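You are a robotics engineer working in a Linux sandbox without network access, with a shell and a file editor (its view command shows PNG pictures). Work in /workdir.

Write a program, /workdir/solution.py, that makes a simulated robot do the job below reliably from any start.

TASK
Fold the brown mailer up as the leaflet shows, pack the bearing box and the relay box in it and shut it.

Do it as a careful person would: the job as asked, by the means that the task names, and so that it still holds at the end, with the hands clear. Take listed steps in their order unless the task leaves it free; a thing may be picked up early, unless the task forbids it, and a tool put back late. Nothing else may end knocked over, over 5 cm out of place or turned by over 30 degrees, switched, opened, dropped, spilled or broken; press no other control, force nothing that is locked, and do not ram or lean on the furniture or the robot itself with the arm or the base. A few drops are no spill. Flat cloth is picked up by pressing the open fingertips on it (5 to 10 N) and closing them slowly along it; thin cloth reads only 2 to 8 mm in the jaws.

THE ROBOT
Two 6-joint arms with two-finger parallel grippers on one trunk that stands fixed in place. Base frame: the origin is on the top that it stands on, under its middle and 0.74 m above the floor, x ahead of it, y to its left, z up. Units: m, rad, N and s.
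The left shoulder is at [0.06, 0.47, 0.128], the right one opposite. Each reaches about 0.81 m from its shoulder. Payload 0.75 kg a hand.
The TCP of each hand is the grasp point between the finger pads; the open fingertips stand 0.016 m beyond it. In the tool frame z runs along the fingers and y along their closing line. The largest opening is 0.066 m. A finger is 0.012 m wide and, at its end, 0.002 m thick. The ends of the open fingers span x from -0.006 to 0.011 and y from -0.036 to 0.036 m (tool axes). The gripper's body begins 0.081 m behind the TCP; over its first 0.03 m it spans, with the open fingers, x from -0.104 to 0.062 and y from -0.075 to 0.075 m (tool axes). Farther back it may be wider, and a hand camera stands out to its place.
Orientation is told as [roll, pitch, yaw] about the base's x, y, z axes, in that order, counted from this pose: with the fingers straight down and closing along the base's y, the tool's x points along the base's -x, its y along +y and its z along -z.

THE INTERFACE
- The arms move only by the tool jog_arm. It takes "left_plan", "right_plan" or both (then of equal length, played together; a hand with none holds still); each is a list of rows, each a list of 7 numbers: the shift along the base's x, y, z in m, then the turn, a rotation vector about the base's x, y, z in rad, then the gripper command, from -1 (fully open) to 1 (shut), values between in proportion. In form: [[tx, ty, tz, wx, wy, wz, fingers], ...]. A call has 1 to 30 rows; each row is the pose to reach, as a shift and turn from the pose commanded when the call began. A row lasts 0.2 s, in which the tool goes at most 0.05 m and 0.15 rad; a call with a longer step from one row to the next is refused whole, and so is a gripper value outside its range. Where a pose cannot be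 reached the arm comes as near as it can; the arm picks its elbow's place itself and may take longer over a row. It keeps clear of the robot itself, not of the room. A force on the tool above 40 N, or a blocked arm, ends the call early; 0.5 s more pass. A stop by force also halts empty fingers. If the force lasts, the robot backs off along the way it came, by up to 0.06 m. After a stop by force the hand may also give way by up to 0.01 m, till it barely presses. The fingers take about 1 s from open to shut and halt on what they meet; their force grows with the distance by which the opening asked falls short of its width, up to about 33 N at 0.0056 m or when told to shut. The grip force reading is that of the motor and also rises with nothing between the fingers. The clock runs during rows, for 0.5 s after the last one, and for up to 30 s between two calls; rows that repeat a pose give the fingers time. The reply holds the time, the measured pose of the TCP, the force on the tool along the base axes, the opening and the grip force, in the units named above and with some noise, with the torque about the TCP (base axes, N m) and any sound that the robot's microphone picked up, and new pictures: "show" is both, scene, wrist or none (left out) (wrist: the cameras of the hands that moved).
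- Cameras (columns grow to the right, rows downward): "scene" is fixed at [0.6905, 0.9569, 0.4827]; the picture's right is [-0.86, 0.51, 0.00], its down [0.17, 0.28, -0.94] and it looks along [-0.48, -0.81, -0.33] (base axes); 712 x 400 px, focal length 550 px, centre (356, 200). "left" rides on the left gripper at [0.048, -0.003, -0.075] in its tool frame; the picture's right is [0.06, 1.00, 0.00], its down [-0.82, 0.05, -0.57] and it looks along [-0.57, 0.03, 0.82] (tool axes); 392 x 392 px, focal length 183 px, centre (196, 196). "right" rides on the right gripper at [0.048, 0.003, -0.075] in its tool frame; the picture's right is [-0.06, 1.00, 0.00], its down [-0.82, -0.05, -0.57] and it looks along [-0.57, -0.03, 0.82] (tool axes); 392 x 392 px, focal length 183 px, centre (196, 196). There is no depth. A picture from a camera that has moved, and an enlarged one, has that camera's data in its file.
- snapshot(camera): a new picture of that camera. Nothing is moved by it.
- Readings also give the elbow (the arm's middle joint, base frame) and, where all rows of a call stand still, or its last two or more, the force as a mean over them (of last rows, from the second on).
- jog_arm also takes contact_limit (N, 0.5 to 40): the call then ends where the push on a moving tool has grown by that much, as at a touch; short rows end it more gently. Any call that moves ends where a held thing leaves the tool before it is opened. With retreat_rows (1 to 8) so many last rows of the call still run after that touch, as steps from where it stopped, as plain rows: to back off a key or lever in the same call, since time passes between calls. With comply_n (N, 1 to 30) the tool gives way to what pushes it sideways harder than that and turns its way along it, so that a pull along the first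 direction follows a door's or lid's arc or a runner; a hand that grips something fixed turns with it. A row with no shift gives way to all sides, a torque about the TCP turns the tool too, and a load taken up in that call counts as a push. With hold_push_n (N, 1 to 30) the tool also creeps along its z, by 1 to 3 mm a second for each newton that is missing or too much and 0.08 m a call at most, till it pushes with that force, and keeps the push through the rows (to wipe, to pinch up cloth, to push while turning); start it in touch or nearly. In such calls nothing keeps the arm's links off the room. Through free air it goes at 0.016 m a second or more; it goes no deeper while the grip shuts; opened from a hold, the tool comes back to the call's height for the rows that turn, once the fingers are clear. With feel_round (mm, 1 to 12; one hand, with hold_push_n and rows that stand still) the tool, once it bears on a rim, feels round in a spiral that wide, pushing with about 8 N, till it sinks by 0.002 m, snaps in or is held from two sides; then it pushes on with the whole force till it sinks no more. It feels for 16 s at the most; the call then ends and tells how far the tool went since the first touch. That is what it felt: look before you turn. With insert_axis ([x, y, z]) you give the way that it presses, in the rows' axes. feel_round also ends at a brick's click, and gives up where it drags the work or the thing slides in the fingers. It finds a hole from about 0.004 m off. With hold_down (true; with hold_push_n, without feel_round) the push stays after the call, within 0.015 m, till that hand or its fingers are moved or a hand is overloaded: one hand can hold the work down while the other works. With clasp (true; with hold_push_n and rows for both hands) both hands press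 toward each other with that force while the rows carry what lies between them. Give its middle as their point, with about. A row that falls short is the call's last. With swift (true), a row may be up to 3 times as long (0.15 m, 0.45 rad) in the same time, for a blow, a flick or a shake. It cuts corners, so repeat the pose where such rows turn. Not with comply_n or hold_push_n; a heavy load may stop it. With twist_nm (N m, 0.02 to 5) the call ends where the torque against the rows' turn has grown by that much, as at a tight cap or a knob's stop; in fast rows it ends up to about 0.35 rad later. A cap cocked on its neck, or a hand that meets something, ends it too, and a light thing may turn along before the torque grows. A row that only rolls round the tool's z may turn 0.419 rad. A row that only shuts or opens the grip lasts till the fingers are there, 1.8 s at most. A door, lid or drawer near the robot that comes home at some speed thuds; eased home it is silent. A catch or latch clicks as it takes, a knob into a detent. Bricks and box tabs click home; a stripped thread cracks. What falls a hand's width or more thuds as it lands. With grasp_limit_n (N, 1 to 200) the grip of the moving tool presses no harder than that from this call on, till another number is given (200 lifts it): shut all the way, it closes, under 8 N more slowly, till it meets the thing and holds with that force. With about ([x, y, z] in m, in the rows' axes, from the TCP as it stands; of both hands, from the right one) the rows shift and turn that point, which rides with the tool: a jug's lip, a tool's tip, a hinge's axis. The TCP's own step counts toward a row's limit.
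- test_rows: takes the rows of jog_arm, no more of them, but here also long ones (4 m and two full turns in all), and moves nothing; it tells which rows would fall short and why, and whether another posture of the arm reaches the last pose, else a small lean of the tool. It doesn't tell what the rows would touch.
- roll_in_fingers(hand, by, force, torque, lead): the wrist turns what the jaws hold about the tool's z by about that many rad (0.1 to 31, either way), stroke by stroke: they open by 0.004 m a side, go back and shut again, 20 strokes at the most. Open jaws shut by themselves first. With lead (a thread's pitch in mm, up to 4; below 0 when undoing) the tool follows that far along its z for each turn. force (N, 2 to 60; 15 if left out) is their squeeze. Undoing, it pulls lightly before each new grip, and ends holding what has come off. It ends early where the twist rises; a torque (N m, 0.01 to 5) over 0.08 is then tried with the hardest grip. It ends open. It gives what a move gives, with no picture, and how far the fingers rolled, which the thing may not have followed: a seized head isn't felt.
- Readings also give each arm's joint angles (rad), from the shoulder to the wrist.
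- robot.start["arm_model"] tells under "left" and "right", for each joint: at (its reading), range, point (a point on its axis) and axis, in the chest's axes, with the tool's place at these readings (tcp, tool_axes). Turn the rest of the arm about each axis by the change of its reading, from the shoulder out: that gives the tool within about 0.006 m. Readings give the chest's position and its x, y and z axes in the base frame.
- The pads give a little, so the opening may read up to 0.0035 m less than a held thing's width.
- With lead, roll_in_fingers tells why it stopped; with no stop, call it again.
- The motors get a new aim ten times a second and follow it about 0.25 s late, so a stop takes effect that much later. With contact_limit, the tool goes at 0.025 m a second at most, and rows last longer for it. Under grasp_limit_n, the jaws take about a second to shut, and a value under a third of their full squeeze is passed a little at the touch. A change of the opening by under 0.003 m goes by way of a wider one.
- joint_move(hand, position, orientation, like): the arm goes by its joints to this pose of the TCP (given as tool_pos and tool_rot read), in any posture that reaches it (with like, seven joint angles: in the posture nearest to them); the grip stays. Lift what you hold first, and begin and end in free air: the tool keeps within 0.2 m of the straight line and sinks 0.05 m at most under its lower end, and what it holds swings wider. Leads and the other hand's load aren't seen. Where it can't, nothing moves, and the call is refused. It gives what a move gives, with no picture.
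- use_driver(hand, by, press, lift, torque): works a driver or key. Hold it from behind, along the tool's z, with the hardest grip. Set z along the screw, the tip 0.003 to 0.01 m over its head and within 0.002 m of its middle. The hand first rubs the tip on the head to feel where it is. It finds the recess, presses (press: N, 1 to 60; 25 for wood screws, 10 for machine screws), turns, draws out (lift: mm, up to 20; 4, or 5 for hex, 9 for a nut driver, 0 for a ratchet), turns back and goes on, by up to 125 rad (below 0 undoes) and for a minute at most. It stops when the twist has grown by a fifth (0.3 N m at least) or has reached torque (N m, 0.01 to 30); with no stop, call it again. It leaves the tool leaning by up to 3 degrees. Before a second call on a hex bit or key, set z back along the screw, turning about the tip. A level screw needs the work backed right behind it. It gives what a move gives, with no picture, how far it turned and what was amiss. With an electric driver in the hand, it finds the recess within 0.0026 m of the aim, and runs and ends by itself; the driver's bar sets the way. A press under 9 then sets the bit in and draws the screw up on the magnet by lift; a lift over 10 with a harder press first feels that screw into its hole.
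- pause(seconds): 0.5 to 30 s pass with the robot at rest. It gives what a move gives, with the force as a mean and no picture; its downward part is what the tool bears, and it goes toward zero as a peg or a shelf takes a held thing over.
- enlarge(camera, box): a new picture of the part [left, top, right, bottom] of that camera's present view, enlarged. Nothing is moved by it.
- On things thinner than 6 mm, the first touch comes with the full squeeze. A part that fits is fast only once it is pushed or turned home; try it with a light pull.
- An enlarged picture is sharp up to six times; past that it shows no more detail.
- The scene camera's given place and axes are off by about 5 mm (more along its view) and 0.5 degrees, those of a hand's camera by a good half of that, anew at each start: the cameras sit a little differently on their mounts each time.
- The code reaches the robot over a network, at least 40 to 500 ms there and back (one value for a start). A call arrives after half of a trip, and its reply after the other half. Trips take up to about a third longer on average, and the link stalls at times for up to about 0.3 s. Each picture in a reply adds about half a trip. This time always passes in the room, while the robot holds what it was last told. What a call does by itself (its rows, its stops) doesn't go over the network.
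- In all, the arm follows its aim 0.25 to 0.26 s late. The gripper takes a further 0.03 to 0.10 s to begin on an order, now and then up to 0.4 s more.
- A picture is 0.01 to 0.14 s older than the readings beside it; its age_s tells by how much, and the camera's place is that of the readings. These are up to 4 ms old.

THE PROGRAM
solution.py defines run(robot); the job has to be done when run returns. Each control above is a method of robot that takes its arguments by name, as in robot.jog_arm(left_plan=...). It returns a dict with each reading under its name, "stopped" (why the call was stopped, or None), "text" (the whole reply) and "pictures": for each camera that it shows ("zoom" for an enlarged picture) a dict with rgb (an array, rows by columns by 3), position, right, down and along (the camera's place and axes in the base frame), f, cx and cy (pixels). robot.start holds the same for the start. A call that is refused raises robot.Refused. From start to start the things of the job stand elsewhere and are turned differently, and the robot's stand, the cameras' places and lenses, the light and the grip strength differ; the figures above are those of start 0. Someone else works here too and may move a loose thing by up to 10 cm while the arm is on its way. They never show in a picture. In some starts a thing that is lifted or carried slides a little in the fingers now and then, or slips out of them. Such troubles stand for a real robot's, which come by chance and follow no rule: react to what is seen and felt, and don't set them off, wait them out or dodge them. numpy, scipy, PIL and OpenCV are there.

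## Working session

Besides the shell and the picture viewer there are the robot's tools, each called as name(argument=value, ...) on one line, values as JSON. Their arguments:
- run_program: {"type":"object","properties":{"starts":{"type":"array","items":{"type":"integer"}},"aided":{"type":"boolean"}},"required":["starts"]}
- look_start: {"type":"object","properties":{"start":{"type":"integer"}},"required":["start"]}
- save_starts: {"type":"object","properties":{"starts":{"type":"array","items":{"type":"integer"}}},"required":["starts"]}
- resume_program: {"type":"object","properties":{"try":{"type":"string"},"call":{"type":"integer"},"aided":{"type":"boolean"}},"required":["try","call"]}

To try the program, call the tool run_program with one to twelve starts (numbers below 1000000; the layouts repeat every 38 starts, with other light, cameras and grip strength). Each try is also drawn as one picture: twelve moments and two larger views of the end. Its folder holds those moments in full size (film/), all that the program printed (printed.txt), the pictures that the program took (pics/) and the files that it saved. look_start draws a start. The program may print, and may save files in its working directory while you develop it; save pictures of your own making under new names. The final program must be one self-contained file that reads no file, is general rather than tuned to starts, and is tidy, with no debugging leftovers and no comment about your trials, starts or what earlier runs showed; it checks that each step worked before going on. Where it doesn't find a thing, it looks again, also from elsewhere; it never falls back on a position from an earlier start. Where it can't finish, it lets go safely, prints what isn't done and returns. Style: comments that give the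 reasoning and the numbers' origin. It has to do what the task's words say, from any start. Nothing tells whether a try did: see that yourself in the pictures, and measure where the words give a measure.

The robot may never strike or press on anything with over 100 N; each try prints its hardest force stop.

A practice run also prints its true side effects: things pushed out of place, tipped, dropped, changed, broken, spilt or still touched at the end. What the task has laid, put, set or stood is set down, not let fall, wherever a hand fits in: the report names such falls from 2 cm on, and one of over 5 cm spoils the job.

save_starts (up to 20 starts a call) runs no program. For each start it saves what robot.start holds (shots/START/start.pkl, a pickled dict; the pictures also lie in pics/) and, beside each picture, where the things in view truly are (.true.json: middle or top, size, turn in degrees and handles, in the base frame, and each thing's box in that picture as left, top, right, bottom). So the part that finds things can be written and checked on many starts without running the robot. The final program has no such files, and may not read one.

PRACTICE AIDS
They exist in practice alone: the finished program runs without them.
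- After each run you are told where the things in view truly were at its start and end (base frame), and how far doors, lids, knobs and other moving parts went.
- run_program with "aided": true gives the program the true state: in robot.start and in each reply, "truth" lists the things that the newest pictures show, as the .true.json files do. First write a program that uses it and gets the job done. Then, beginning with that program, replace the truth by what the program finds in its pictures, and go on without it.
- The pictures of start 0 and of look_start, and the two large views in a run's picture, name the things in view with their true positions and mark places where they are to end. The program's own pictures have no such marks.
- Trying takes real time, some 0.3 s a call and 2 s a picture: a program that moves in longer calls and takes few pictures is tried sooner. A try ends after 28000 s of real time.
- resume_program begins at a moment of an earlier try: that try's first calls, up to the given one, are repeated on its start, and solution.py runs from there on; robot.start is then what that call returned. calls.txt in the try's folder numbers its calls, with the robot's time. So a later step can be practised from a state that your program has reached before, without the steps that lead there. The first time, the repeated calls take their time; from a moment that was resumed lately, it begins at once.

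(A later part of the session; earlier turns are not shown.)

```bash
cd /workdir && wc -l src/*.py && cat src/p1_geo.py src/p2_see.py
```

```text
  212 src/p1_geo.py
  281 src/p2_see.py
  366 src/p3_move.py
  764 src/p4_job.py
 1623 total
"""Fold the roll-end mailer, pack the two small boxes in it and shut it.

Inside this file lengths are in mm, angles in degrees and forces in N, except
for the arms' joint angles (rad). The mailer's frame has its origin on the table
under the middle of the floor, x along the floor and y toward the lid. Of two
like parts, "+" is the one at +x, which the left hand works on.

Card springs back by about half of a fold, or by 0.4 of it if the fold is held
for 10 to 20 s. So a panel that has to stand by itself is folded far past square.
"""
import re
from collections import namedtuple

import cv2
import numpy as np
from scipy.optimize import least_squares
from scipy.spatial.transform import Rotation


class Failed(Exception):
    """A step did not work and cannot be put right."""


# ------------------------------------------------------------------ geometry

X_AXIS, Y_AXIS, Z_AXIS = np.eye(3)


def sin(angle):
    return np.sin(np.radians(angle))


def cos(angle):
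    return np.cos(np.radians(angle))


def norm(vectors):
    return np.linalg.norm(vectors, axis=-1)


def unit(vectors):
    return vectors / (norm(vectors)[..., None] + 1e-9)


def wrap(angle, period=360):
    return (angle + period / 2) % period - period / 2


def turn(vector):
    """Rotation matrix of a rotation vector in rad."""
    return cv2.Rodrigues(np.array(vector, float))[0]


def turn_between(start, end):
    """Rotation vector in rad that takes one pose's axes to another's."""
    return Rotation.from_matrix(end[:3, :3] @ start[:3, :3].T).as_rotvec()


def pose(axes, place):
    result = np.eye(4)
    result[:3, :3], result[:3, 3] = axes, place
    return result


def inverse(frame):
    return pose(frame[:3, :3].T, -frame[:3, :3].T @ frame[:3, 3])


def carry(frame, points):
    return np.asarray(points) @ frame[:3, :3].T + frame[:3, 3]


def hinge(point, vector):
    """Turn by a rotation vector in rad about an axis through a point."""
    axes = turn(vector)
    return pose(axes, point - axes @ point)


def on_table(x, y, yaw):
    return pose(turn(Z_AXIS * np.radians(yaw)), [x, y, 0])


def yaw_of(frame):
    return np.degrees(np.arctan2(frame[1, 0], frame[0, 0]))


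def lifted(points, z=0.0):
    points = np.asarray(points, float)
    return np.concatenate([points, np.zeros_like(points[..., :1]) + z], axis=-1)


def grid(*ranges):
    return np.stack(np.meshgrid(*ranges, indexing="ij"), -1).reshape(-1, len(ranges))


# ---------------------------------------------------------------- the mailer

HALF_CARD = 1.5
Panel = namedtuple("Panel", "parent point axis outline")


def make_panels():
    """The flat blank, measured from pictures. A positive angle folds inward."""
    def whole(half):
        return half + [(-x, y) for x, y in half[::-1]]

    table = {
        "floor": (None, (0, 0), (1, 0), whole([(93.3, -54), (93.3, 54)])),
        "front": ("floor", (0, -54), (-1, 0), whole(
            [(4, -103.2), (8, -106), (11, -113.5), (90, -113.5), (90, -54)])),
        "back": ("floor", (0, 54), (1, 0), whole([(90, 54), (90, 113)])),
        "lid": ("back", (0, 113), (1, 0), whole([(82.3, 113), (82.3, 218)])),
        "flap": ("lid", (0, 218), (1, 0), whole(
            [(78, 218), (78, 249), (76.5, 257), (72, 264.5), (65, 269.5), (56, 271.5)])),
    }
    sided = {
        "front ear": ("front", 90, [(90, -57.5), (90, -111.5), (116, -110), (140.7, -96),
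                                    (140.7, -61.5), (136.7, -57.5)]),
        "back ear": ("back", 90, [(90, 57.5), (136.7, 57.5), (140.7, 61.5), (140.7, 95.5),
                                  (116, 109.5), (90, 111)]),
        "wing": ("lid", 82.3, [(82.3, 116), (90, 117), (101, 121.8), (112, 130.5), (123, 144),
                               (133, 160), (133, 194), (82.3, 212)]),
        "outer": ("floor", 93.3, [(93.3, -54.5), (102, -55.7), (152.3, -55.7), (152.3, 55.7),
                                  (102, 55.7), (93.3, 54.5)]),
        "top": ("outer", 152.3, [(152.3, -51.8), (159.1, -51.5), (159.1, 51.5), (152.3, 51.8)]),
        "inner": ("top", 159.1, [(159.1, -51.5), (217.5, -48.6), (217.5, -40), (220.5, -38),
                                 (220.5, -19), (217.5, -17), (217.5, 17), (220.5, 19),
                                 (220.5, 38), (217.5, 40), (217.5, 48.6), (159.1, 51.5)]),
    }
    for side, mark in ((1, "+"), (-1, "-")):
        for name, (parent, x, outline) in sided.items():
            table[name + mark] = (parent + mark if parent in sided else parent, (side * x, 0),
                                  (0, -side), [(side * u, v) for u, v in outline][::side])
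    return {name: Panel(row[0], *map(lifted, row[1:])) for name, row in table.items()}


PANELS = make_panels()
NAMES = list(PANELS)
PARENT = np.array([NAMES.index(p.parent or "floor") for p in PANELS.values()])


def rides_on(name, root):
    return name is not None and (name == root or rides_on(PANELS[name].parent, root))


RIDES = np.array([[rides_on(name, root) for name in NAMES] for root in NAMES])


def make_chart():
    """Which panel covers each square mm of the flat blank (-1: none)."""
    chart = np.full((601, 601), -1, np.int16)
    for number, panel in enumerate(PANELS.values()):
        cv2.fillPoly(chart, [np.round(panel.outline[:, :2] + 300).astype(np.int32)], number)
    return chart


CHART = make_chart()


def panel_at(points):
    cells = np.clip(np.round(points[..., :2] + 300), 0, 600).astype(int)
    return CHART[cells[..., 1], cells[..., 0]]


def make_rim(spacing=5):
    """Points along all panel edges: place, outward normal, panel, crease (0: cut edge)."""
    rows = []
    for number, panel in enumerate(PANELS.values()):
        for a, b in zip(panel.outline, np.roll(panel.outline, -1, 0)):
            normal = np.cross(unit(b - a), Z_AXIS)
            count = int(norm(b - a) // spacing)
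            for share in (np.arange(count) + 0.5) / max(count, 1):
                point = a + (b - a) * share
                other = panel_at(point + 1.6 * normal)
                joined = other >= 0 and (PARENT[other] == number or PARENT[number] == other)
                rows.append((point, normal, number, max(number, other) if joined else 0))
    return map(np.array, zip(*rows))


RIM_POINT, RIM_NORMAL, RIM_PANEL, RIM_CREASE = make_rim()


class Mailer:
    """Where the mailer is believed to lie, and how far each crease is folded."""

    def __init__(self, frame, angles=None):
        self.frame = frame
        self.angles = dict(angles or dict.fromkeys(NAMES, 0.0))

    def folded(self, changes):
        return Mailer(self.frame, {**self.angles, **changes})

    def shifted(self, x, y, yaw):
        place = self.frame[:2, 3] + (x, y)
        return Mailer(on_table(*place, yaw_of(self.frame) + yaw), self.angles)

    def panel_frames(self):
        """For each panel, the map from the flat blank's middle layer to the base frame."""
        frames = {None: self.frame @ pose(np.eye(3), Z_AXIS * HALF_CARD)}
        for name, panel in PANELS.items():
            fold = hinge(panel.point, panel.axis * np.radians(self.angles[name]))
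            frames[name] = frames[panel.parent] @ fold
        return np.array([frames[name] for name in NAMES])

    def outlines(self):
        return [carry(frame, panel.outline)
                for frame, panel in zip(self.panel_frames(), PANELS.values())]

    @property
    def lid_slope(self):
        """How far the lid stands open: 0 when shut, 90 when upright."""
        return 180 - self.angles["back"] - self.angles["lid"]


# -------------------------------------------------------------------- seeing

def camera_pose(picture):
    axes = np.array([picture["right"], picture["down"], picture["along"]]).T
    return pose(Rotation.from_matrix(axes).as_matrix(), np.array(picture["position"]) * 1000)


class View:
    """One picture, its camera's pose, and its pixels sorted into card, robot and the rest."""

    def __init__(self, picture, camera, tone=None, hulls=()):
        self.camera, self.focal = camera, picture["f"]
        self.centre = np.array([picture["cx"], picture["cy"]]) - 0.5
        rgb = picture["rgb"].astype(np.float32) + 4
        self.colour = np.log(cv2.GaussianBlur(rgb, (0, 0), 0.6))
        red, green, blue = cv2.split(cv2.GaussianBlur(rgb, (0, 0), 1.1))
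        self.redness, self.blueness = np.log(red / green), np.log(blue / green)
        self.tone = tone or self.card_tone(green)
        redness, blueness, bright = self.tone
        self.redness -= redness
        self.blueness -= blueness
        # Card is 0.11 to 0.16 redder than table and walls; the robot has a third of its light.
        self.card = (abs(self.redness - 0.04) < 0.1) & (abs(self.blueness + 0.05) < 0.25)
        self.card &= green > 0.2 * bright
        # Its lit faces look like the table, so the hulls round the arms are left out as well.
        robot = np.uint8(green < 0.5 * bright)
        for hull in hulls:
            cv2.fillConvexPoly(robot, cv2.convexHull(np.int32(self.project(hull))), 1)
        self.robot = (robot > 0) & ~self.card
        self.kinds = np.float32(np.dstack([self.card, self.robot, ~(self.card | self.robot)]))
        self.votes = cv2.resize(self.kinds[..., 0] - self.kinds[..., 2], None,
                                fx=0.25, fy=0.25, interpolation=cv2.INTER_AREA)

    def card_tone(self, green):
        """Each camera has its own cast, so the card's colour is taken from the picture."""
        lit = green > 70
        level = np.percentile(self.redness[lit], 98)
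        for _ in range(4):
            card = lit & (abs(self.redness - level) < 0.05)
            level = np.median(self.redness[card])
        return level, np.median(self.blueness[card]), np.median(green[card])

    def project(self, points):
        local = (points - self.camera[:3, 3]) @ self.camera[:3, :3]
        return local[..., :2] / np.maximum(local[..., 2:], 10) * self.focal + self.centre

    def on_plane(self, pixels, z):
        rays = lifted((pixels - self.centre) / self.focal, 1) @ self.camera[:3, :3].T
        reach = (z - self.camera[2, 3]) / np.minimum(rays[..., 2:], -1e-3)
        return self.camera[:3, 3] + rays * reach

    def overlap(self, outlines):
        """Card pixels less background pixels under these polygons."""
        mask = np.zeros(self.votes.shape, np.uint8)
        for outline in outlines:
            cv2.fillPoly(mask, [np.int32(self.project(outline) * 4 - 6)], 1, shift=4)
        return self.votes[mask > 0].sum()


def sample(image, pixels, outside):
    pixels = pixels.astype(np.float32)
    return cv2.remap(image, pixels[..., 0], pixels[..., 1], cv2.INTER_LINEAR,
                     borderMode=cv2.BORDER_CONSTANT, borderValue=outside)


def ray_hits(frames, eye, points, own):
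    """How far behind each point its line of sight meets each other panel (nan: misses)."""
    axes, places = frames[:, :3, :3], frames[:, None, :3, 3]
    start, end = (eye - places) @ axes, (points - places) @ axes
    share = start[..., 2] / (start[..., 2] - end[..., 2] + 1e-9)
    numbers = np.arange(len(frames))[:, None]
    hit = (panel_at(start + (end - start) * share[..., None]) == numbers) & (numbers != own)
    return np.where(hit & (share > 0), (share - 1) * norm(points - eye), np.nan)


Edges = namedtuple("Edges", "points panels slopes offsets strengths on_card")


def find_edges(view, mailer, reach, root="floor", outline_only=False):
    """Seek, within reach pixels, the picture's edge for each rim point that should show."""
    frames, eye = mailer.panel_frames(), view.camera[:3, 3]
    chosen = RIDES[NAMES.index(root)][RIM_PANEL]
    panels, crease = RIM_PANEL[chosen], RIM_CREASE[chosen]
    axes = frames[panels, :3, :3]
    points = np.einsum("nij,nj->ni", axes, RIM_POINT[chosen]) + frames[panels, :3, 3]
    outward = np.einsum("nij,nj->ni", axes, RIM_NORMAL[chosen])
    facing = (axes[:, :, 2] * unit(eye - points)).sum(1)
    # Inside a crease the face ends early, at the mitre; outside it runs on a little.
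    bend = np.array([mailer.angles[name] for name in NAMES])[crease] * np.sign(facing)
    mitre = np.clip(np.tan(np.radians(bend) / 2), -0.6, 2)
    points += HALF_CARD * (axes[:, :, 2] * np.sign(facing)[:, None] - outward * mitre[:, None])
    pixels = view.project(points)
    along = unit(view.project(points + np.cross(axes[:, :, 2], outward)) - pixels)
    across = along[:, ::-1] * (1, -1)
    across *= np.sign(((view.project(points + outward) - pixels) * across).sum(1))[:, None]
    hidden = (ray_hits(frames, eye, points - 2 * outward, panels) < 0).any(0)
    backed = np.isfinite(ray_hits(frames, eye, points + 7 * outward, panels)).any(0)
    keep = ~hidden & (abs(facing) > 0.17) & ((crease == 0) | (abs(bend) > 40) | ~backed)
    keep &= ~(backed & outline_only)

    # Colour profiles across the edge, in half pixels, with 6 pixels to spare at each end.
    steps = np.arange(-2 * reach - 12, 2 * reach + 13) / 2
    line = pixels[:, None] + across[:, None] * steps[:, None]
    left, middle, right = (sample(view.colour, line + k * along[:, None], 0) for k in (-2, 0, 2))
    colour = (left + middle + right) / 3
    card, robot, ground = np.moveaxis(sample(view.kinds, line, (0, 1, 0)) > 0.5, -1, 0)

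    def at(profile, shift):
        return profile[:, 12 + int(2 * shift):len(steps) - 12 + int(2 * shift)]

    def jump(shift):
        return norm(at(colour, shift + 1) - at(colour, shift - 1))

    step = jump(0)
    good = (step >= jump(-0.5)) & (step > jump(0.5)) & at(card, -2.5) & ~at(robot, 6)
    good &= norm(at(colour, -2) - at(colour, -4)) < 0.5 * step + 0.04
    good &= norm(at(left - right, 0)) < 1.3 * step
    good &= at(ground, 6) | (not outline_only)
    strengths = good * np.clip((step - 0.05) / 0.08, 0, 1)
    best = (strengths * np.exp(-(steps[12:-12] / reach) ** 2)).argmax(1)
    strengths = strengths[np.arange(len(best)), best]
    centre = len(steps) // 2
    keep &= (strengths > 0) | ~(robot[:, centre - 10] | robot[:, centre + 12])
    slopes = np.stack([((view.project(points + axis) - pixels) * across).sum(1)
                       for axis in np.eye(3)], 1)
    return Edges(*(values[keep] for values in (
        points, panels, slopes, steps[12:-12][best], strengths, ~ground[:, centre - 8])))


def evidence(views, mailer, root="floor"):
    """Edges found count for a belief; edges missed, and bare table, count against it."""
    found = [find_edges(view, mailer, 3, root) for view in views]
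    return np.concatenate([e.strengths * np.exp(-(e.offsets / 3) ** 2) - 0.3 - 0.7 * ~e.on_card
                           for e in found])


def scan_angle(views, mailer, name, low, high):
    options = [mailer.folded({name: angle}) for angle in np.arange(low, high + 1, 3.0)]
    if name == "back" and mailer.lid_slope < 30:
        # A lid that is down stays down as the back wall leans.
        options = [option.folded({"lid": option.angles["lid"] + option.lid_slope - mailer.lid_slope})
                   for option in options]
    return max(options, key=lambda option: evidence(views, option, name).sum()
               - abs(option.angles[name] - mailer.angles[name]) / 20)


def scan_place(views, mailer, reach, swing):
    """Coarse search by silhouette: a grid of 25 mm and 15 degrees, then ever finer steps."""
    local = Mailer(np.eye(4), mailer.angles).outlines()

    def score(option):
        outlines = [carry(option.frame, outline) for outline in local]
        return sum(view.overlap(outlines) for view in views)

    shifts = np.arange(-reach, reach + 1, 25)
    moves = grid(shifts, shifts, np.arange(-swing, swing + 1, 15))
    mailer = max((mailer.shifted(*move) for move in moves), key=score)
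    for size in (12, 8, 5, 3):
        moves = grid(*[(0, -size, size)] * 3) * (1, 1, 0.5)
        mailer = max((mailer.shifted(*move) for move in moves), key=score)
    return mailer


def fit(views, mailer, doubts, reaches, place_doubt=(15, 15, 8), camera_doubt=(1, 0.004)):
    """Gauss-Newton fit of the model to the edges.

    Unknown are the mailer's place, the creases named in doubts and a small
    correction of each camera (mm, rad); each is tied to its first value by its doubt.
    """
    first, cameras, names = mailer, [view.camera for view in views], list(doubts)
    scale = np.r_[place_doubt, list(doubts.values()), np.tile(np.repeat(camera_doubt, 3), len(views))]
    state, head = np.zeros(len(scale)), 3 + len(names)
    for reach in reaches:
        frames, blocks = mailer.panel_frames(), []
        for number, view in enumerate(views):
            edges = find_edges(view, mailer, reach, outline_only=reach > 5)
            block = np.zeros((len(edges.points), len(scale)))
            block[:, :2] = edges.slopes[:, :2]
            block[:, 2] = np.radians(np.cross(edges.points - mailer.frame[:3, 3], edges.slopes)[:, 2])
            for column, name in enumerate(names, 3):
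                index, panel = NAMES.index(name), PANELS[name]
                moments = np.cross(edges.points - carry(frames[index], panel.point), edges.slopes)
                axis = np.radians(frames[index, :3, :3] @ panel.axis)
                block[:, column] = moments @ axis * RIDES[index][edges.panels]
            block[:, head + 6 * number:][:, :6] = -np.c_[
                edges.slopes, np.cross(edges.points - view.camera[:3, 3], edges.slopes)]
            blocks.append((block * scale, edges.offsets, edges.strengths))
        slopes, offsets, strengths = map(np.concatenate, zip(*blocks))
        step = np.zeros(len(scale))
        for spread in (reach, reach / 2, reach / 4, reach / 4):
            # Neighbouring points share their errors, so each is trusted to 1.5 pixels only.
            weights = strengths / (1 + ((offsets - slopes @ step) / spread) ** 2) / 1.5 ** 2
            weighted = slopes.T * weights
            step = np.linalg.solve(weighted @ slopes + np.eye(len(scale)), weighted @ offsets - state)
        state += step
        values = state * scale
        mailer = first.shifted(*values[:3]).folded(
            {name: first.angles[name] + change for name, change in zip(names, values[3:])})
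        for view, camera, change in zip(views, cameras, values[head:].reshape(-1, 6)):
            view.camera = pose(turn(change[3:]) @ camera[:3, :3], camera[:3, 3] + change[:3])
    return mailer


def fit_camera(view, mailer, doubt):
    """Find a camera's true pose from the flat blank; gives how well the edges then agree."""
    given, outlines = view.camera, mailer.outlines()

    def score(camera):
        view.camera = camera
        return view.overlap(outlines)

    for size in (1, 0.7, 0.5, 0.3, 0.2):
        options = [hinge(given[:3, 3], move) @ given
                   for move in grid(*[(0, -size, size)] * 3) * doubt[1]]
        view.camera = given = max(options, key=score)
    fit([view], mailer, {}, (16, 12, 8, 6, 4, 3, 3), (0.01, 0.01, 0.01), doubt)
    return evidence([view], mailer)


def match(views, mailer, expected, reach):
    """Fit the whole model, coarse to fine; gives it and how well the best view agrees (0.7 at most)."""
    mailer = scan_place(views, mailer, reach, 45 if reach else 0)
    mailer = fit(views, mailer, dict.fromkeys(expected, 3), (10, 8, 6, 4, 3))
    for name, (low, _, high) in expected.items():
        mailer = scan_angle(views, mailer, name, low, high)
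    doubts = {name: 4 if name in expected else 1.5 for name in NAMES if mailer.angles[name]}
    mailer = fit(views, mailer, doubts, (4, 3, 3, 2))
    found = [evidence([view], mailer) for view in views]
    return mailer, max(scores.sum() / max(len(scores), 150) for scores in found)


Item = namedtuple("Item", "name size hue")
ITEMS = (Item("bearing box", (48, 48, 16), "blue"), Item("relay box", (62, 36, 17), "yellow"))


def item_pixels(view, item):
    if item.hue == "blue":
        return (view.blueness > 0.55) & (view.redness < -0.42)
    return (view.blueness < -0.55) & (view.redness > -0.2)


Sighting = namedtuple("Sighting", "misfit place yaw")
SHARP = 1.8     # misfit in mm below which a box has been seen whole


def find_item(view, item, zone, floor=0.0):
    """The best match for a small box that lies in zone (a test on places), or None.

    The white label splits its coloured top, so patches less than a box's length
    apart are joined, and the hull round them is compared with the box's outline.
    """
    mask = cv2.morphologyEx(np.uint8(item_pixels(view, item)), cv2.MORPH_OPEN, np.ones((2, 2)))
    pixels = np.argwhere(mask)[:, ::-1] - 1.0       # an even kernel shifts the mask by a pixel
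    spots = view.on_plane(pixels, floor + item.size[2] * 0.7)[:, :2]
    pixels, spots = pixels[zone(spots)], spots[zone(spots)]
    corners = grid((-0.5, 0.5), (-0.5, 0.5), (0, 1)) * item.size + Z_AXIS * floor
    ways = np.c_[cos(np.arange(0, 360, 10)), sin(np.arange(0, 360, 10))].T
    matches = []
    for _ in range(5):
        if len(spots) < 20:
            break
        seeds = spots[::len(spots) // 20]
        middle = max(seeds, key=lambda seed: (norm(spots - seed) < 40).sum())
        middle = spots[norm(spots - middle) < 70].mean(0)
        near = norm(spots - middle) < 70
        extent = (pixels[near] @ ways).max(0)
        pixels, spots = pixels[~near], spots[~near]

        def misfit(place):
            # Blur takes up to 3 pixels off the coloured patches, all round.
            excess = (view.project(carry(on_table(*place), corners)) @ ways).max(0) - extent
            return excess - np.clip(excess.mean(), 0, 3)

        best = min((least_squares(misfit, [*middle, yaw], loss="soft_l1", max_nfev=25)
                    for yaw in (0, 45, 90, 135)), key=lambda result: result.cost)
        pixel = norm(lifted(middle) - view.camera[:3, 3]) / view.focal
        matches.append(Sighting(pixel * np.sqrt(np.mean(best.fun ** 2)), best.x[:2], best.x[2]))
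    return min((found for found in matches if found.misfit < 22),
               key=lambda found: found.misfit, default=None)
```

```bash
cd /workdir && cat src/p3_move.py
```

```text
# -------------------------------------------------------------------- moving

NO_PUSH = (0, 0, 0)
OPEN = 66


class Goal(namedtuple("Goal", "x y z spin out back gap finger push",
                      defaults=(0, 0, 0, OPEN, 0, NO_PUSH))):
    """A pose of the fingertips, told for the left hand; the right hand mirrors it in x.

    At spin 0 the jaws close along y, at 90 along x. The hand leans away from the
    mailer's middle by out and toward the lid by back. finger says which point is
    meant: 0 is between the fingertips; 1 is the front (spin 0) or outer (spin 90)
    fingertip and -1 the other one. push is the force to exert there.
    """

    def but(self, **changes):
        return self._replace(**changes)

    def by(self, x=0, y=0, z=0, **changes):
        return self._replace(x=self.x + x, y=self.y + y, z=self.z + z, **changes)

    def toward(self, other, share):
        return Goal(*(a + (np.asarray(b) - a) * share for a, b in zip(self, other)))

    @property
    def place(self):
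        return np.array(self[:3], float)

    @property
    def axes(self):
        return Rotation.from_euler("XYZ", [-self.back, self.out, self.spin], True).as_matrix()

    @property
    def point(self):
        """The point that is meant, in tool axes: the fingertips end 16 mm beyond the TCP."""
        return np.array([2.5, self.finger * self.gap / 2, 16])


def leaning(axes):
    back, out, spin = Rotation.from_matrix(axes).as_euler("XYZ", True)
    return dict(spin=wrap(spin - 40) + 40, out=out, back=-back)


class Arm:
    """One arm's kinematics, with its sag, friction and softness made up for."""

    JOINTS = [0, 1, 3, 4, 5, 6]                              # the third reading is no joint
    SAG = np.array([0, 2.8, 2, 12, 8, 0]) * 1e-3             # rad per N m of own weight
    FRICTION = np.array([3, 9, 8, 4.5, 4.7, 3.5]) * 1e-3     # rad by which a joint trails
    SOFTNESS = np.array([20, 3.8, 4, 16, 26, 100]) * 1e-3    # rad per N m of load
    BACKMOST = -0.22    # rad; a wall can stand so near that the upper arm meets it at -0.3

    def __init__(self, start, name):
        self.name, self.side, self.mark = name, *((1, "+") if name == "left" else (-1, "-"))
        model = start["arm_model"][name]
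        chest = pose(np.array(start["chest axes"]).T, np.array(start["chest position"]) * 1000)
        self.zero = np.array(model["at"])[self.JOINTS]
        self.range = np.array(model["range"])[self.JOINTS]
        self.points = carry(chest, np.array(model["point"])[self.JOINTS] * 1000)
        self.axes = unit(np.array(model["axis"])[self.JOINTS] @ chest[:3, :3].T)
        axes = Rotation.from_matrix(chest[:3, :3] @ np.array(model["tool_axes"]).T).as_matrix()
        self.tool = pose(axes, carry(chest, np.array(model["tcp"]) * 1000))
        self.offsets, self.mount = np.zeros(6), np.eye(4)    # found by Rig.calibrate
        self.goal = Goal(0, 0, 0)
        self.read(start)
        self.rest()
        self.commanded = self.forward(self.joints - 0.8 * self.sag(self.joints))[0]

    def forward(self, joints):
        """The tool's pose, and each joint's point and axis."""
        frame, points, axes = np.eye(4), [], []
        for point, axis, angle in zip(self.points, self.axes, joints - self.zero):
            points.append(carry(frame, point))
            axes.append(frame[:3, :3] @ axis)
            frame = frame @ hinge(point, axis * angle)
        return frame @ self.tool, np.array(points), np.array(axes)

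    def solve(self, target, joints):
        for _ in range(40):
            tool, points, axes = self.forward(joints)
            error = np.r_[(target - tool)[:3, 3] / 1000, turn_between(tool, target)]
            if abs(error).max() < 1e-5:
                break
            slopes = np.c_[np.cross(axes, tool[:3, 3] - points) / 1000, axes]
            step = np.linalg.solve(slopes @ slopes.T + 1e-6 * np.eye(6), slopes @ error)
            joints = joints + step * min(1, 0.4 / abs(step).max())
        return joints

    def sag(self, joints):
        tool, points, axes = self.forward(joints)
        masses = ((1, 0.8, 0.3 * points[1] + 0.7 * points[2]), (2, 0.75, (points[2] + points[4]) / 2),
                  (5, 0.9, points[4] + 90 * tool[:3, 2] - 10 * tool[:3, 0]))
        return self.SAG * sum((np.cross(centre - points, -9.81e-3 * kg * Z_AXIS) * axes).sum(1)
                              * (np.arange(6) <= link) for link, kg, centre in masses)

    def read(self, reply):
        axes = Rotation.from_euler("xyz", reply[self.name + "_tool_rot"]).as_matrix() * (-1, 1, -1)
        self.reading = pose(axes, np.array(reply[self.name + "_tool_pos"]) * 1000)
        coarse = np.array(reply[self.name + "_joint angles"])[self.JOINTS]
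        fine = self.solve(self.reading, coarse)
        self.joints = fine if abs(fine - coarse).max() < 0.02 else coarse
        self.width = reply[self.name + "_grip_width"] * 1000
        self.actual = self.forward(self.joints + self.offsets)[0]

    def rest(self):
        """Take the place where the hand is as its aim."""
        self.aim, self.aimed_joints = self.actual, self.joints
        self.goal = self.goal.but(push=NO_PUSH)
        self.lead, self.bias = np.zeros(6), np.zeros(3)

    def pose_of(self, goal, frame):
        flip = np.array([self.side, 1, 1])
        axes = flip[:, None] * goal.axes * (1, -self.side, -1)
        return frame @ pose(axes, goal.place * flip - axes @ (goal.point * (1, self.side, 1)))

    def goal_of(self, tool, frame, **changes):
        goal, flip, local = self.goal.but(**changes), np.array([self.side, 1, 1]), inverse(frame) @ tool
        x, y, z = carry(local, goal.point * (1, self.side, 1)) * flip
        axes = flip[:, None] * local[:3, :3] * (1, -self.side, -1)
        return goal.but(x=x, y=y, z=z, **leaning(axes))

    def hulls(self):
        """Corners of boxes round the gripper, the wrist and the forearm."""
        points, cube = self.forward(self.joints + self.offsets)[1], grid(*[(-35, 35)] * 3)
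        body = np.r_[grid((-104, 62), (-75, 75), (-81, -150)), grid((0,), (-36, 36), (16,))]
        links = ((carry(self.actual, (0, 0, -150)), points[4]), (points[4], points[2]))
        return [carry(self.actual, body)] + [np.r_[a + cube, b + cube] for a, b in links]

    def command(self, goal, frame):
        """The pose to ask for so that the fingertips truly reach the goal and push there."""
        for _ in range(6):
            self.goal, self.aim = goal, self.pose_of(goal, frame)
            target = pose(self.aim[:3, :3], self.aim[:3, 3] + self.bias)
            joints = self.solve(target, self.aimed_joints + self.offsets) - self.offsets
            # Leaning the hand inward brings the upper arm forward, about degree for degree.
            strain = np.degrees(self.BACKMOST - joints[1])
            if strain < 0.3:
                break
            goal = goal.but(out=goal.out - min(20, strain))
        joints = np.clip(joints, self.range[:, 0] + 0.05, self.range[:, 1] - 0.05)
        self.lead = np.clip(self.lead + 5 * (joints - self.aimed_joints), -self.FRICTION, self.FRICTION)
        self.aimed_joints = joints
        tool, points, axes = self.forward(joints + self.offsets)
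        force = frame[:3, :3] @ np.multiply(goal.push, (self.side, 1, 1))
        levers = (carry(tool, goal.point * (1, self.side, 1)) - points) / 1000
        torques = (np.cross(levers, force) * axes).sum(1)
        return self.forward(joints + self.lead - self.sag(joints) + self.SOFTNESS * torques)[0]


# Where the mailer is worked on: between the arms, its lid toward the robot, and
# just far enough out for a hand that leans back by 57 degrees to clear the mast.
BENCH = on_table(210, 0, 90)
HOME = Goal(160, -10, 130, out=15)    # clear of the mailer in any shape, and in full view of it


class Rig:
    """The two arms and the cameras, and what is believed about the mailer."""

    def __init__(self, robot):
        self.robot = robot
        self.arms = self.left, self.right = Arm(robot.start, "left"), Arm(robot.start, "right")
        self.scene = View(robot.start["pictures"]["scene"], camera_pose(robot.start["pictures"]["scene"]))
        self.mailer = Mailer(BENCH)
        self.tones, self.views, self.clicks = {}, [], 0

    def other(self, arm):
        return self.right if arm is self.left else self.left

    def call(self, control, **arguments):
        reply = getattr(self.robot, control)(**arguments)
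        self.clicks += sum(line.count("click") for line in reply["text"].splitlines()
                           if line.startswith("heard"))
        if "left_tool_pos" in reply:
            for arm in self.arms:
                arm.read(reply)
        return reply

    def wait(self, seconds):
        self.call("pause", seconds=seconds)

    def here(self, arm, frame=None, **changes):
        """The hand's last goal, moved to where the fingertips have really got."""
        frame = self.mailer.frame if frame is None else frame
        x, y, z = arm.goal_of(arm.actual, frame).place
        return arm.goal_of(arm.aim, frame).but(x=x, y=y, z=z, **changes)

    def go(self, plans, speed=125, dwell=0, trim=0, frame=None, **options):
        """Move hands through their goals at speed mm/s; False if something stopped them.

        dwell is the number of rows (0.2 s) to stay at the end. With trim, that share
        of the error left at the end is taken off the moves that follow.
        """
        frame = self.mailer.frame if frame is None else frame
        paths = {}
        for arm, goals in plans.items():
            goals, paths[arm] = [goals] if isinstance(goals, Goal) else goals, []
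            last = arm.goal_of(arm.aim, frame, finger=goals[0].finger)
            for goal in goals:
                # A row takes at most 7.5 degrees, 14 mm of opening and 8 N.
                count = int(0.999 * max(
                    norm(goal.place - last.place) * 5 / speed, abs(goal.gap - last.gap) / 14,
                    norm(np.subtract(goal[3:6], last[3:6])) / 7.5,
                    norm(np.subtract(goal.push, last.push)) / 8)) + 1
                paths[arm] += [last.toward(goal, (k + 1) / count) for k in range(count)]
                last = goal
        count = max(map(len, paths.values())) + dwell
        rows = [{arm: (arm.command(path[min(k, len(path) - 1)], frame), arm.goal.gap)
                 for arm, path in paths.items()} for k in range(count)]
        arrived = self.play(rows, options)
        for arm in plans:
            if arrived:
                arm.bias = np.clip(arm.bias + trim * (arm.aim - arm.actual)[:3, 3], -25, 25)
        return arrived

    def play(self, rows, options):
        """Send rows, each {arm: (pose, opening)}, in calls of 30."""
        while rows:
            rows = self.in_short_steps(rows)
            batch, plans = rows[:30], {}
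            for arm in batch[0]:
                plans[arm.name + "_plan"] = [
                    np.r_[(row[arm][0] - arm.commanded)[:3, 3] / 1000,
                          turn_between(arm.commanded, row[arm][0]),
                          np.clip(1 - 2 * row[arm][1] / OPEN, -1, 1)].round(6).tolist() for row in batch]
            reply = self.call("jog_arm", **plans, **options)
            if not reply["stopped"] and "out of reach" not in reply["text"]:
                for arm in batch[0]:
                    arm.commanded = batch[-1][arm][0]
                rows = rows[30:]
                continue
            standing = {arm: (arm.commanded, arm.goal.gap) for arm in self.arms}
            for arm in self.arms:
                arm.commanded = arm.reading
            # A panel that gives way between the jaws is reported as a lost hold: carry on.
            lost = re.search(r"row (\d+).*left the tool", reply["text"])
            if not lost:
                for arm in self.arms:
                    arm.rest()
                return False
            rows = [{**standing, **row} for row in rows[min(int(lost[1]), len(rows) - 1):]]
        return True

    @staticmethod
    def in_short_steps(rows):
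        """Split every step that exceeds the interface's 50 mm or 0.15 rad."""
        result, last = [], {arm: arm.commanded for arm in rows[0]}
        for row in rows:
            moves = {arm: (turn_between(last[arm], row[arm][0]), (row[arm][0] - last[arm])[:3, 3])
                     for arm in row}
            count = int(max(max(norm(spin) / 0.147, norm(shift) / 49) for spin, shift in moves.values())) + 1
            for share in np.arange(1, count + 1) / count:
                result.append({arm: (pose(turn(spin * share) @ last[arm][:3, :3],
                                          last[arm][:3, 3] + shift * share), row[arm][1])
                               for arm, (spin, shift) in moves.items()})
            last = {arm: row[arm][0] for arm in row}
        return result

    def press(self, goals, force, frame=None):
        """Set fingertips down on a surface and press; the joints' give sets the force."""
        for height in (30, 20, 20):
            self.go({arm: [goal.by(z=height), goal.by(z=8)] for arm, goal in goals.items()},
                    trim=0.6, frame=frame)
            if all(norm((arm.aim - arm.actual)[:2, 3]) < 2.5 for arm in goals):
                break
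        self.go({arm: [goal.by(z=1), goal.but(push=(0, 0, -8))] for arm, goal in goals.items()},
                20, frame=frame)
        self.go({arm: self.here(arm, frame, push=force) for arm in goals}, frame=frame)

    def lift(self, arms, height=40, frame=None, **options):
        """Take the push off first, or the hand's spring would flick the work away."""
        eased = {arm: self.here(arm, frame, push=NO_PUSH) for arm in arms}
        self.go({arm: [goal, goal.by(z=height)] for arm, goal in eased.items()}, frame=frame, **options)

    def hand_view(self, arm):
        picture = self.call("snapshot", camera=arm.name)["pictures"][arm.name]
        camera = arm.actual @ inverse(arm.reading) @ camera_pose(picture) @ arm.mount
        return View(picture, camera, self.tones.get(arm.name), self.other(arm).hulls()[:1])

    def scene_view(self, middle=None):
        """The scene camera, enlarged to 0.9 mm a pixel like a hand's camera."""
        middle = carry(self.mailer.frame, (0, 30, 60)) if middle is None else middle
        half = np.array([320, 180]) * self.scene.focal / norm(middle - self.scene.camera[:3, 3])
        half = np.minimum(half, self.scene.centre)
        pixel = np.clip(self.scene.project(middle), half, 2 * self.scene.centre - half)
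        box = [int(value) for value in (*(pixel - half), *(pixel + half))]
        picture = self.call("enlarge", camera="scene", box=box)["pictures"]["zoom"]
        hulls = self.left.hulls() + self.right.hulls()
        return View(picture, self.scene.camera, self.tones.get("scene"), hulls)

    def stand_back(self, arms):
        self.go({arm: HOME for arm in arms}, 175, dwell=1, trim=0.5, frame=BENCH)

    def look(self, arms, expected=None, move=True):
        """Update the belief. expected gives (lowest, likely, highest) for creases that moved."""
        expected = expected or {}
        guess = self.mailer.folded({name: angles[1] for name, angles in expected.items()})
        if move:
            self.stand_back(arms)
        for _ in range(3):
            self.views = [self.hand_view(arm) for arm in arms] + [self.scene_view()]
            mailer, agreement = near = match(self.views, guess, expected, 0)
            if agreement < 0.38 or norm((mailer.frame - guess.frame)[:2, 3]) > 12:
                # Someone may have moved it.
                mailer, agreement = max(near, match(self.views, guess, expected, 150), key=lambda m: m[1])
            if agreement > 0.3:
                self.mailer = mailer
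                return mailer.angles
            self.go({arm: self.here(arm).by(z=25) for arm in arms}, dwell=1)
        raise Failed("the mailer was not found in the expected shape")

    def calibrate(self):
        """Find the blank, and from views of it the arms' joint offsets and the cameras' mounts."""
        for attempt in range(3):
            self.go({arm: Goal(170, 30 - 40 * attempt, 170) for arm in self.arms}, dwell=1, frame=BENCH)
            self.tones = {}
            views = [self.hand_view(arm) for arm in self.arms] + [self.scene_view(BENCH[:3, 3])]
            self.tones = {name: view.tone for name, view in zip(("left", "right", "scene"), views)}
            self.mailer = scan_place(views, Mailer(on_table(190, 0, 0)), 125 + 50 * attempt, 180)
            shots = []
            for goal in (Goal(170, 0, 130, 70, 5, -10), Goal(130, 30, 100, 40, 25, 15), Goal(150, 20, 120),
                         Goal(130, 0, 80, -35, 20, -20), Goal(150, 10, 110, -70, 15, 5), HOME):
                self.go({arm: goal for arm in self.arms}, dwell=1, trim=0.5, frame=BENCH)
                for arm in self.arms:
                    view = self.hand_view(arm)
                    on_tool = inverse(arm.actual) @ view.camera @ inverse(arm.mount)
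                    shots.append((arm, arm.joints, on_tool, view))
            self.fit_arms(shots, (15, 0.06))
            if self.fit_arms(shots, (4, 0.015)):
                view = self.scene_view()
                fit_camera(view, self.mailer, (6, 0.012))
                self.scene.camera = view.camera
                return
            for arm in self.arms:
                arm.offsets, arm.mount = np.zeros(6), np.eye(4)
        raise Failed("the flat mailer was not found")

    def fit_arms(self, shots, doubt):
        """One round of the calibration; True if most views agree on the result."""
        blank, seen = self.mailer, []
        for arm, joints, on_tool, view in shots:
            if fit_camera(view, blank, doubt).mean() > 0.3:
                edges = find_edges(view, blank, 3)
                seen.append((arm, joints, on_tool, view.camera, edges.points[::4], edges.slopes[::4]))
        # The errors to expect: joint offsets, mount shift, mount turn; then the blank's place.
        scale = np.array(([0.015] * 3 + [0.05] * 3 + [2] * 3 + [0.005] * 3) * 2 + [15, 15, 3])

        def misfit(state):
            values = state * scale
            for arm, own in zip(self.arms, values[:24].reshape(2, 12)):
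                arm.offsets, arm.mount = own[:6], pose(turn(own[9:]), own[6:9])
            self.mailer = blank.shifted(*values[24:])
            moved, errors = self.mailer.frame @ inverse(blank.frame), [state]
            for arm, joints, on_tool, camera, points, slopes in seen:
                model = arm.forward(joints + arm.offsets)[0] @ on_tool @ arm.mount
                errors.append(((carry(camera @ inverse(model) @ moved, points) - points) * slopes).sum(1))
            return np.concatenate(errors)

        errors = misfit(least_squares(misfit, np.zeros(27), loss="soft_l1", max_nfev=30).x)
        for arm, joints, on_tool, view in shots:
            view.camera = arm.forward(joints + arm.offsets)[0] @ on_tool @ arm.mount
        for arm in self.arms:
            arm.aim = arm.actual = arm.forward(arm.joints + arm.offsets)[0]
        return len(seen) >= len(shots) - 2 and errors.std() < 1.5
```

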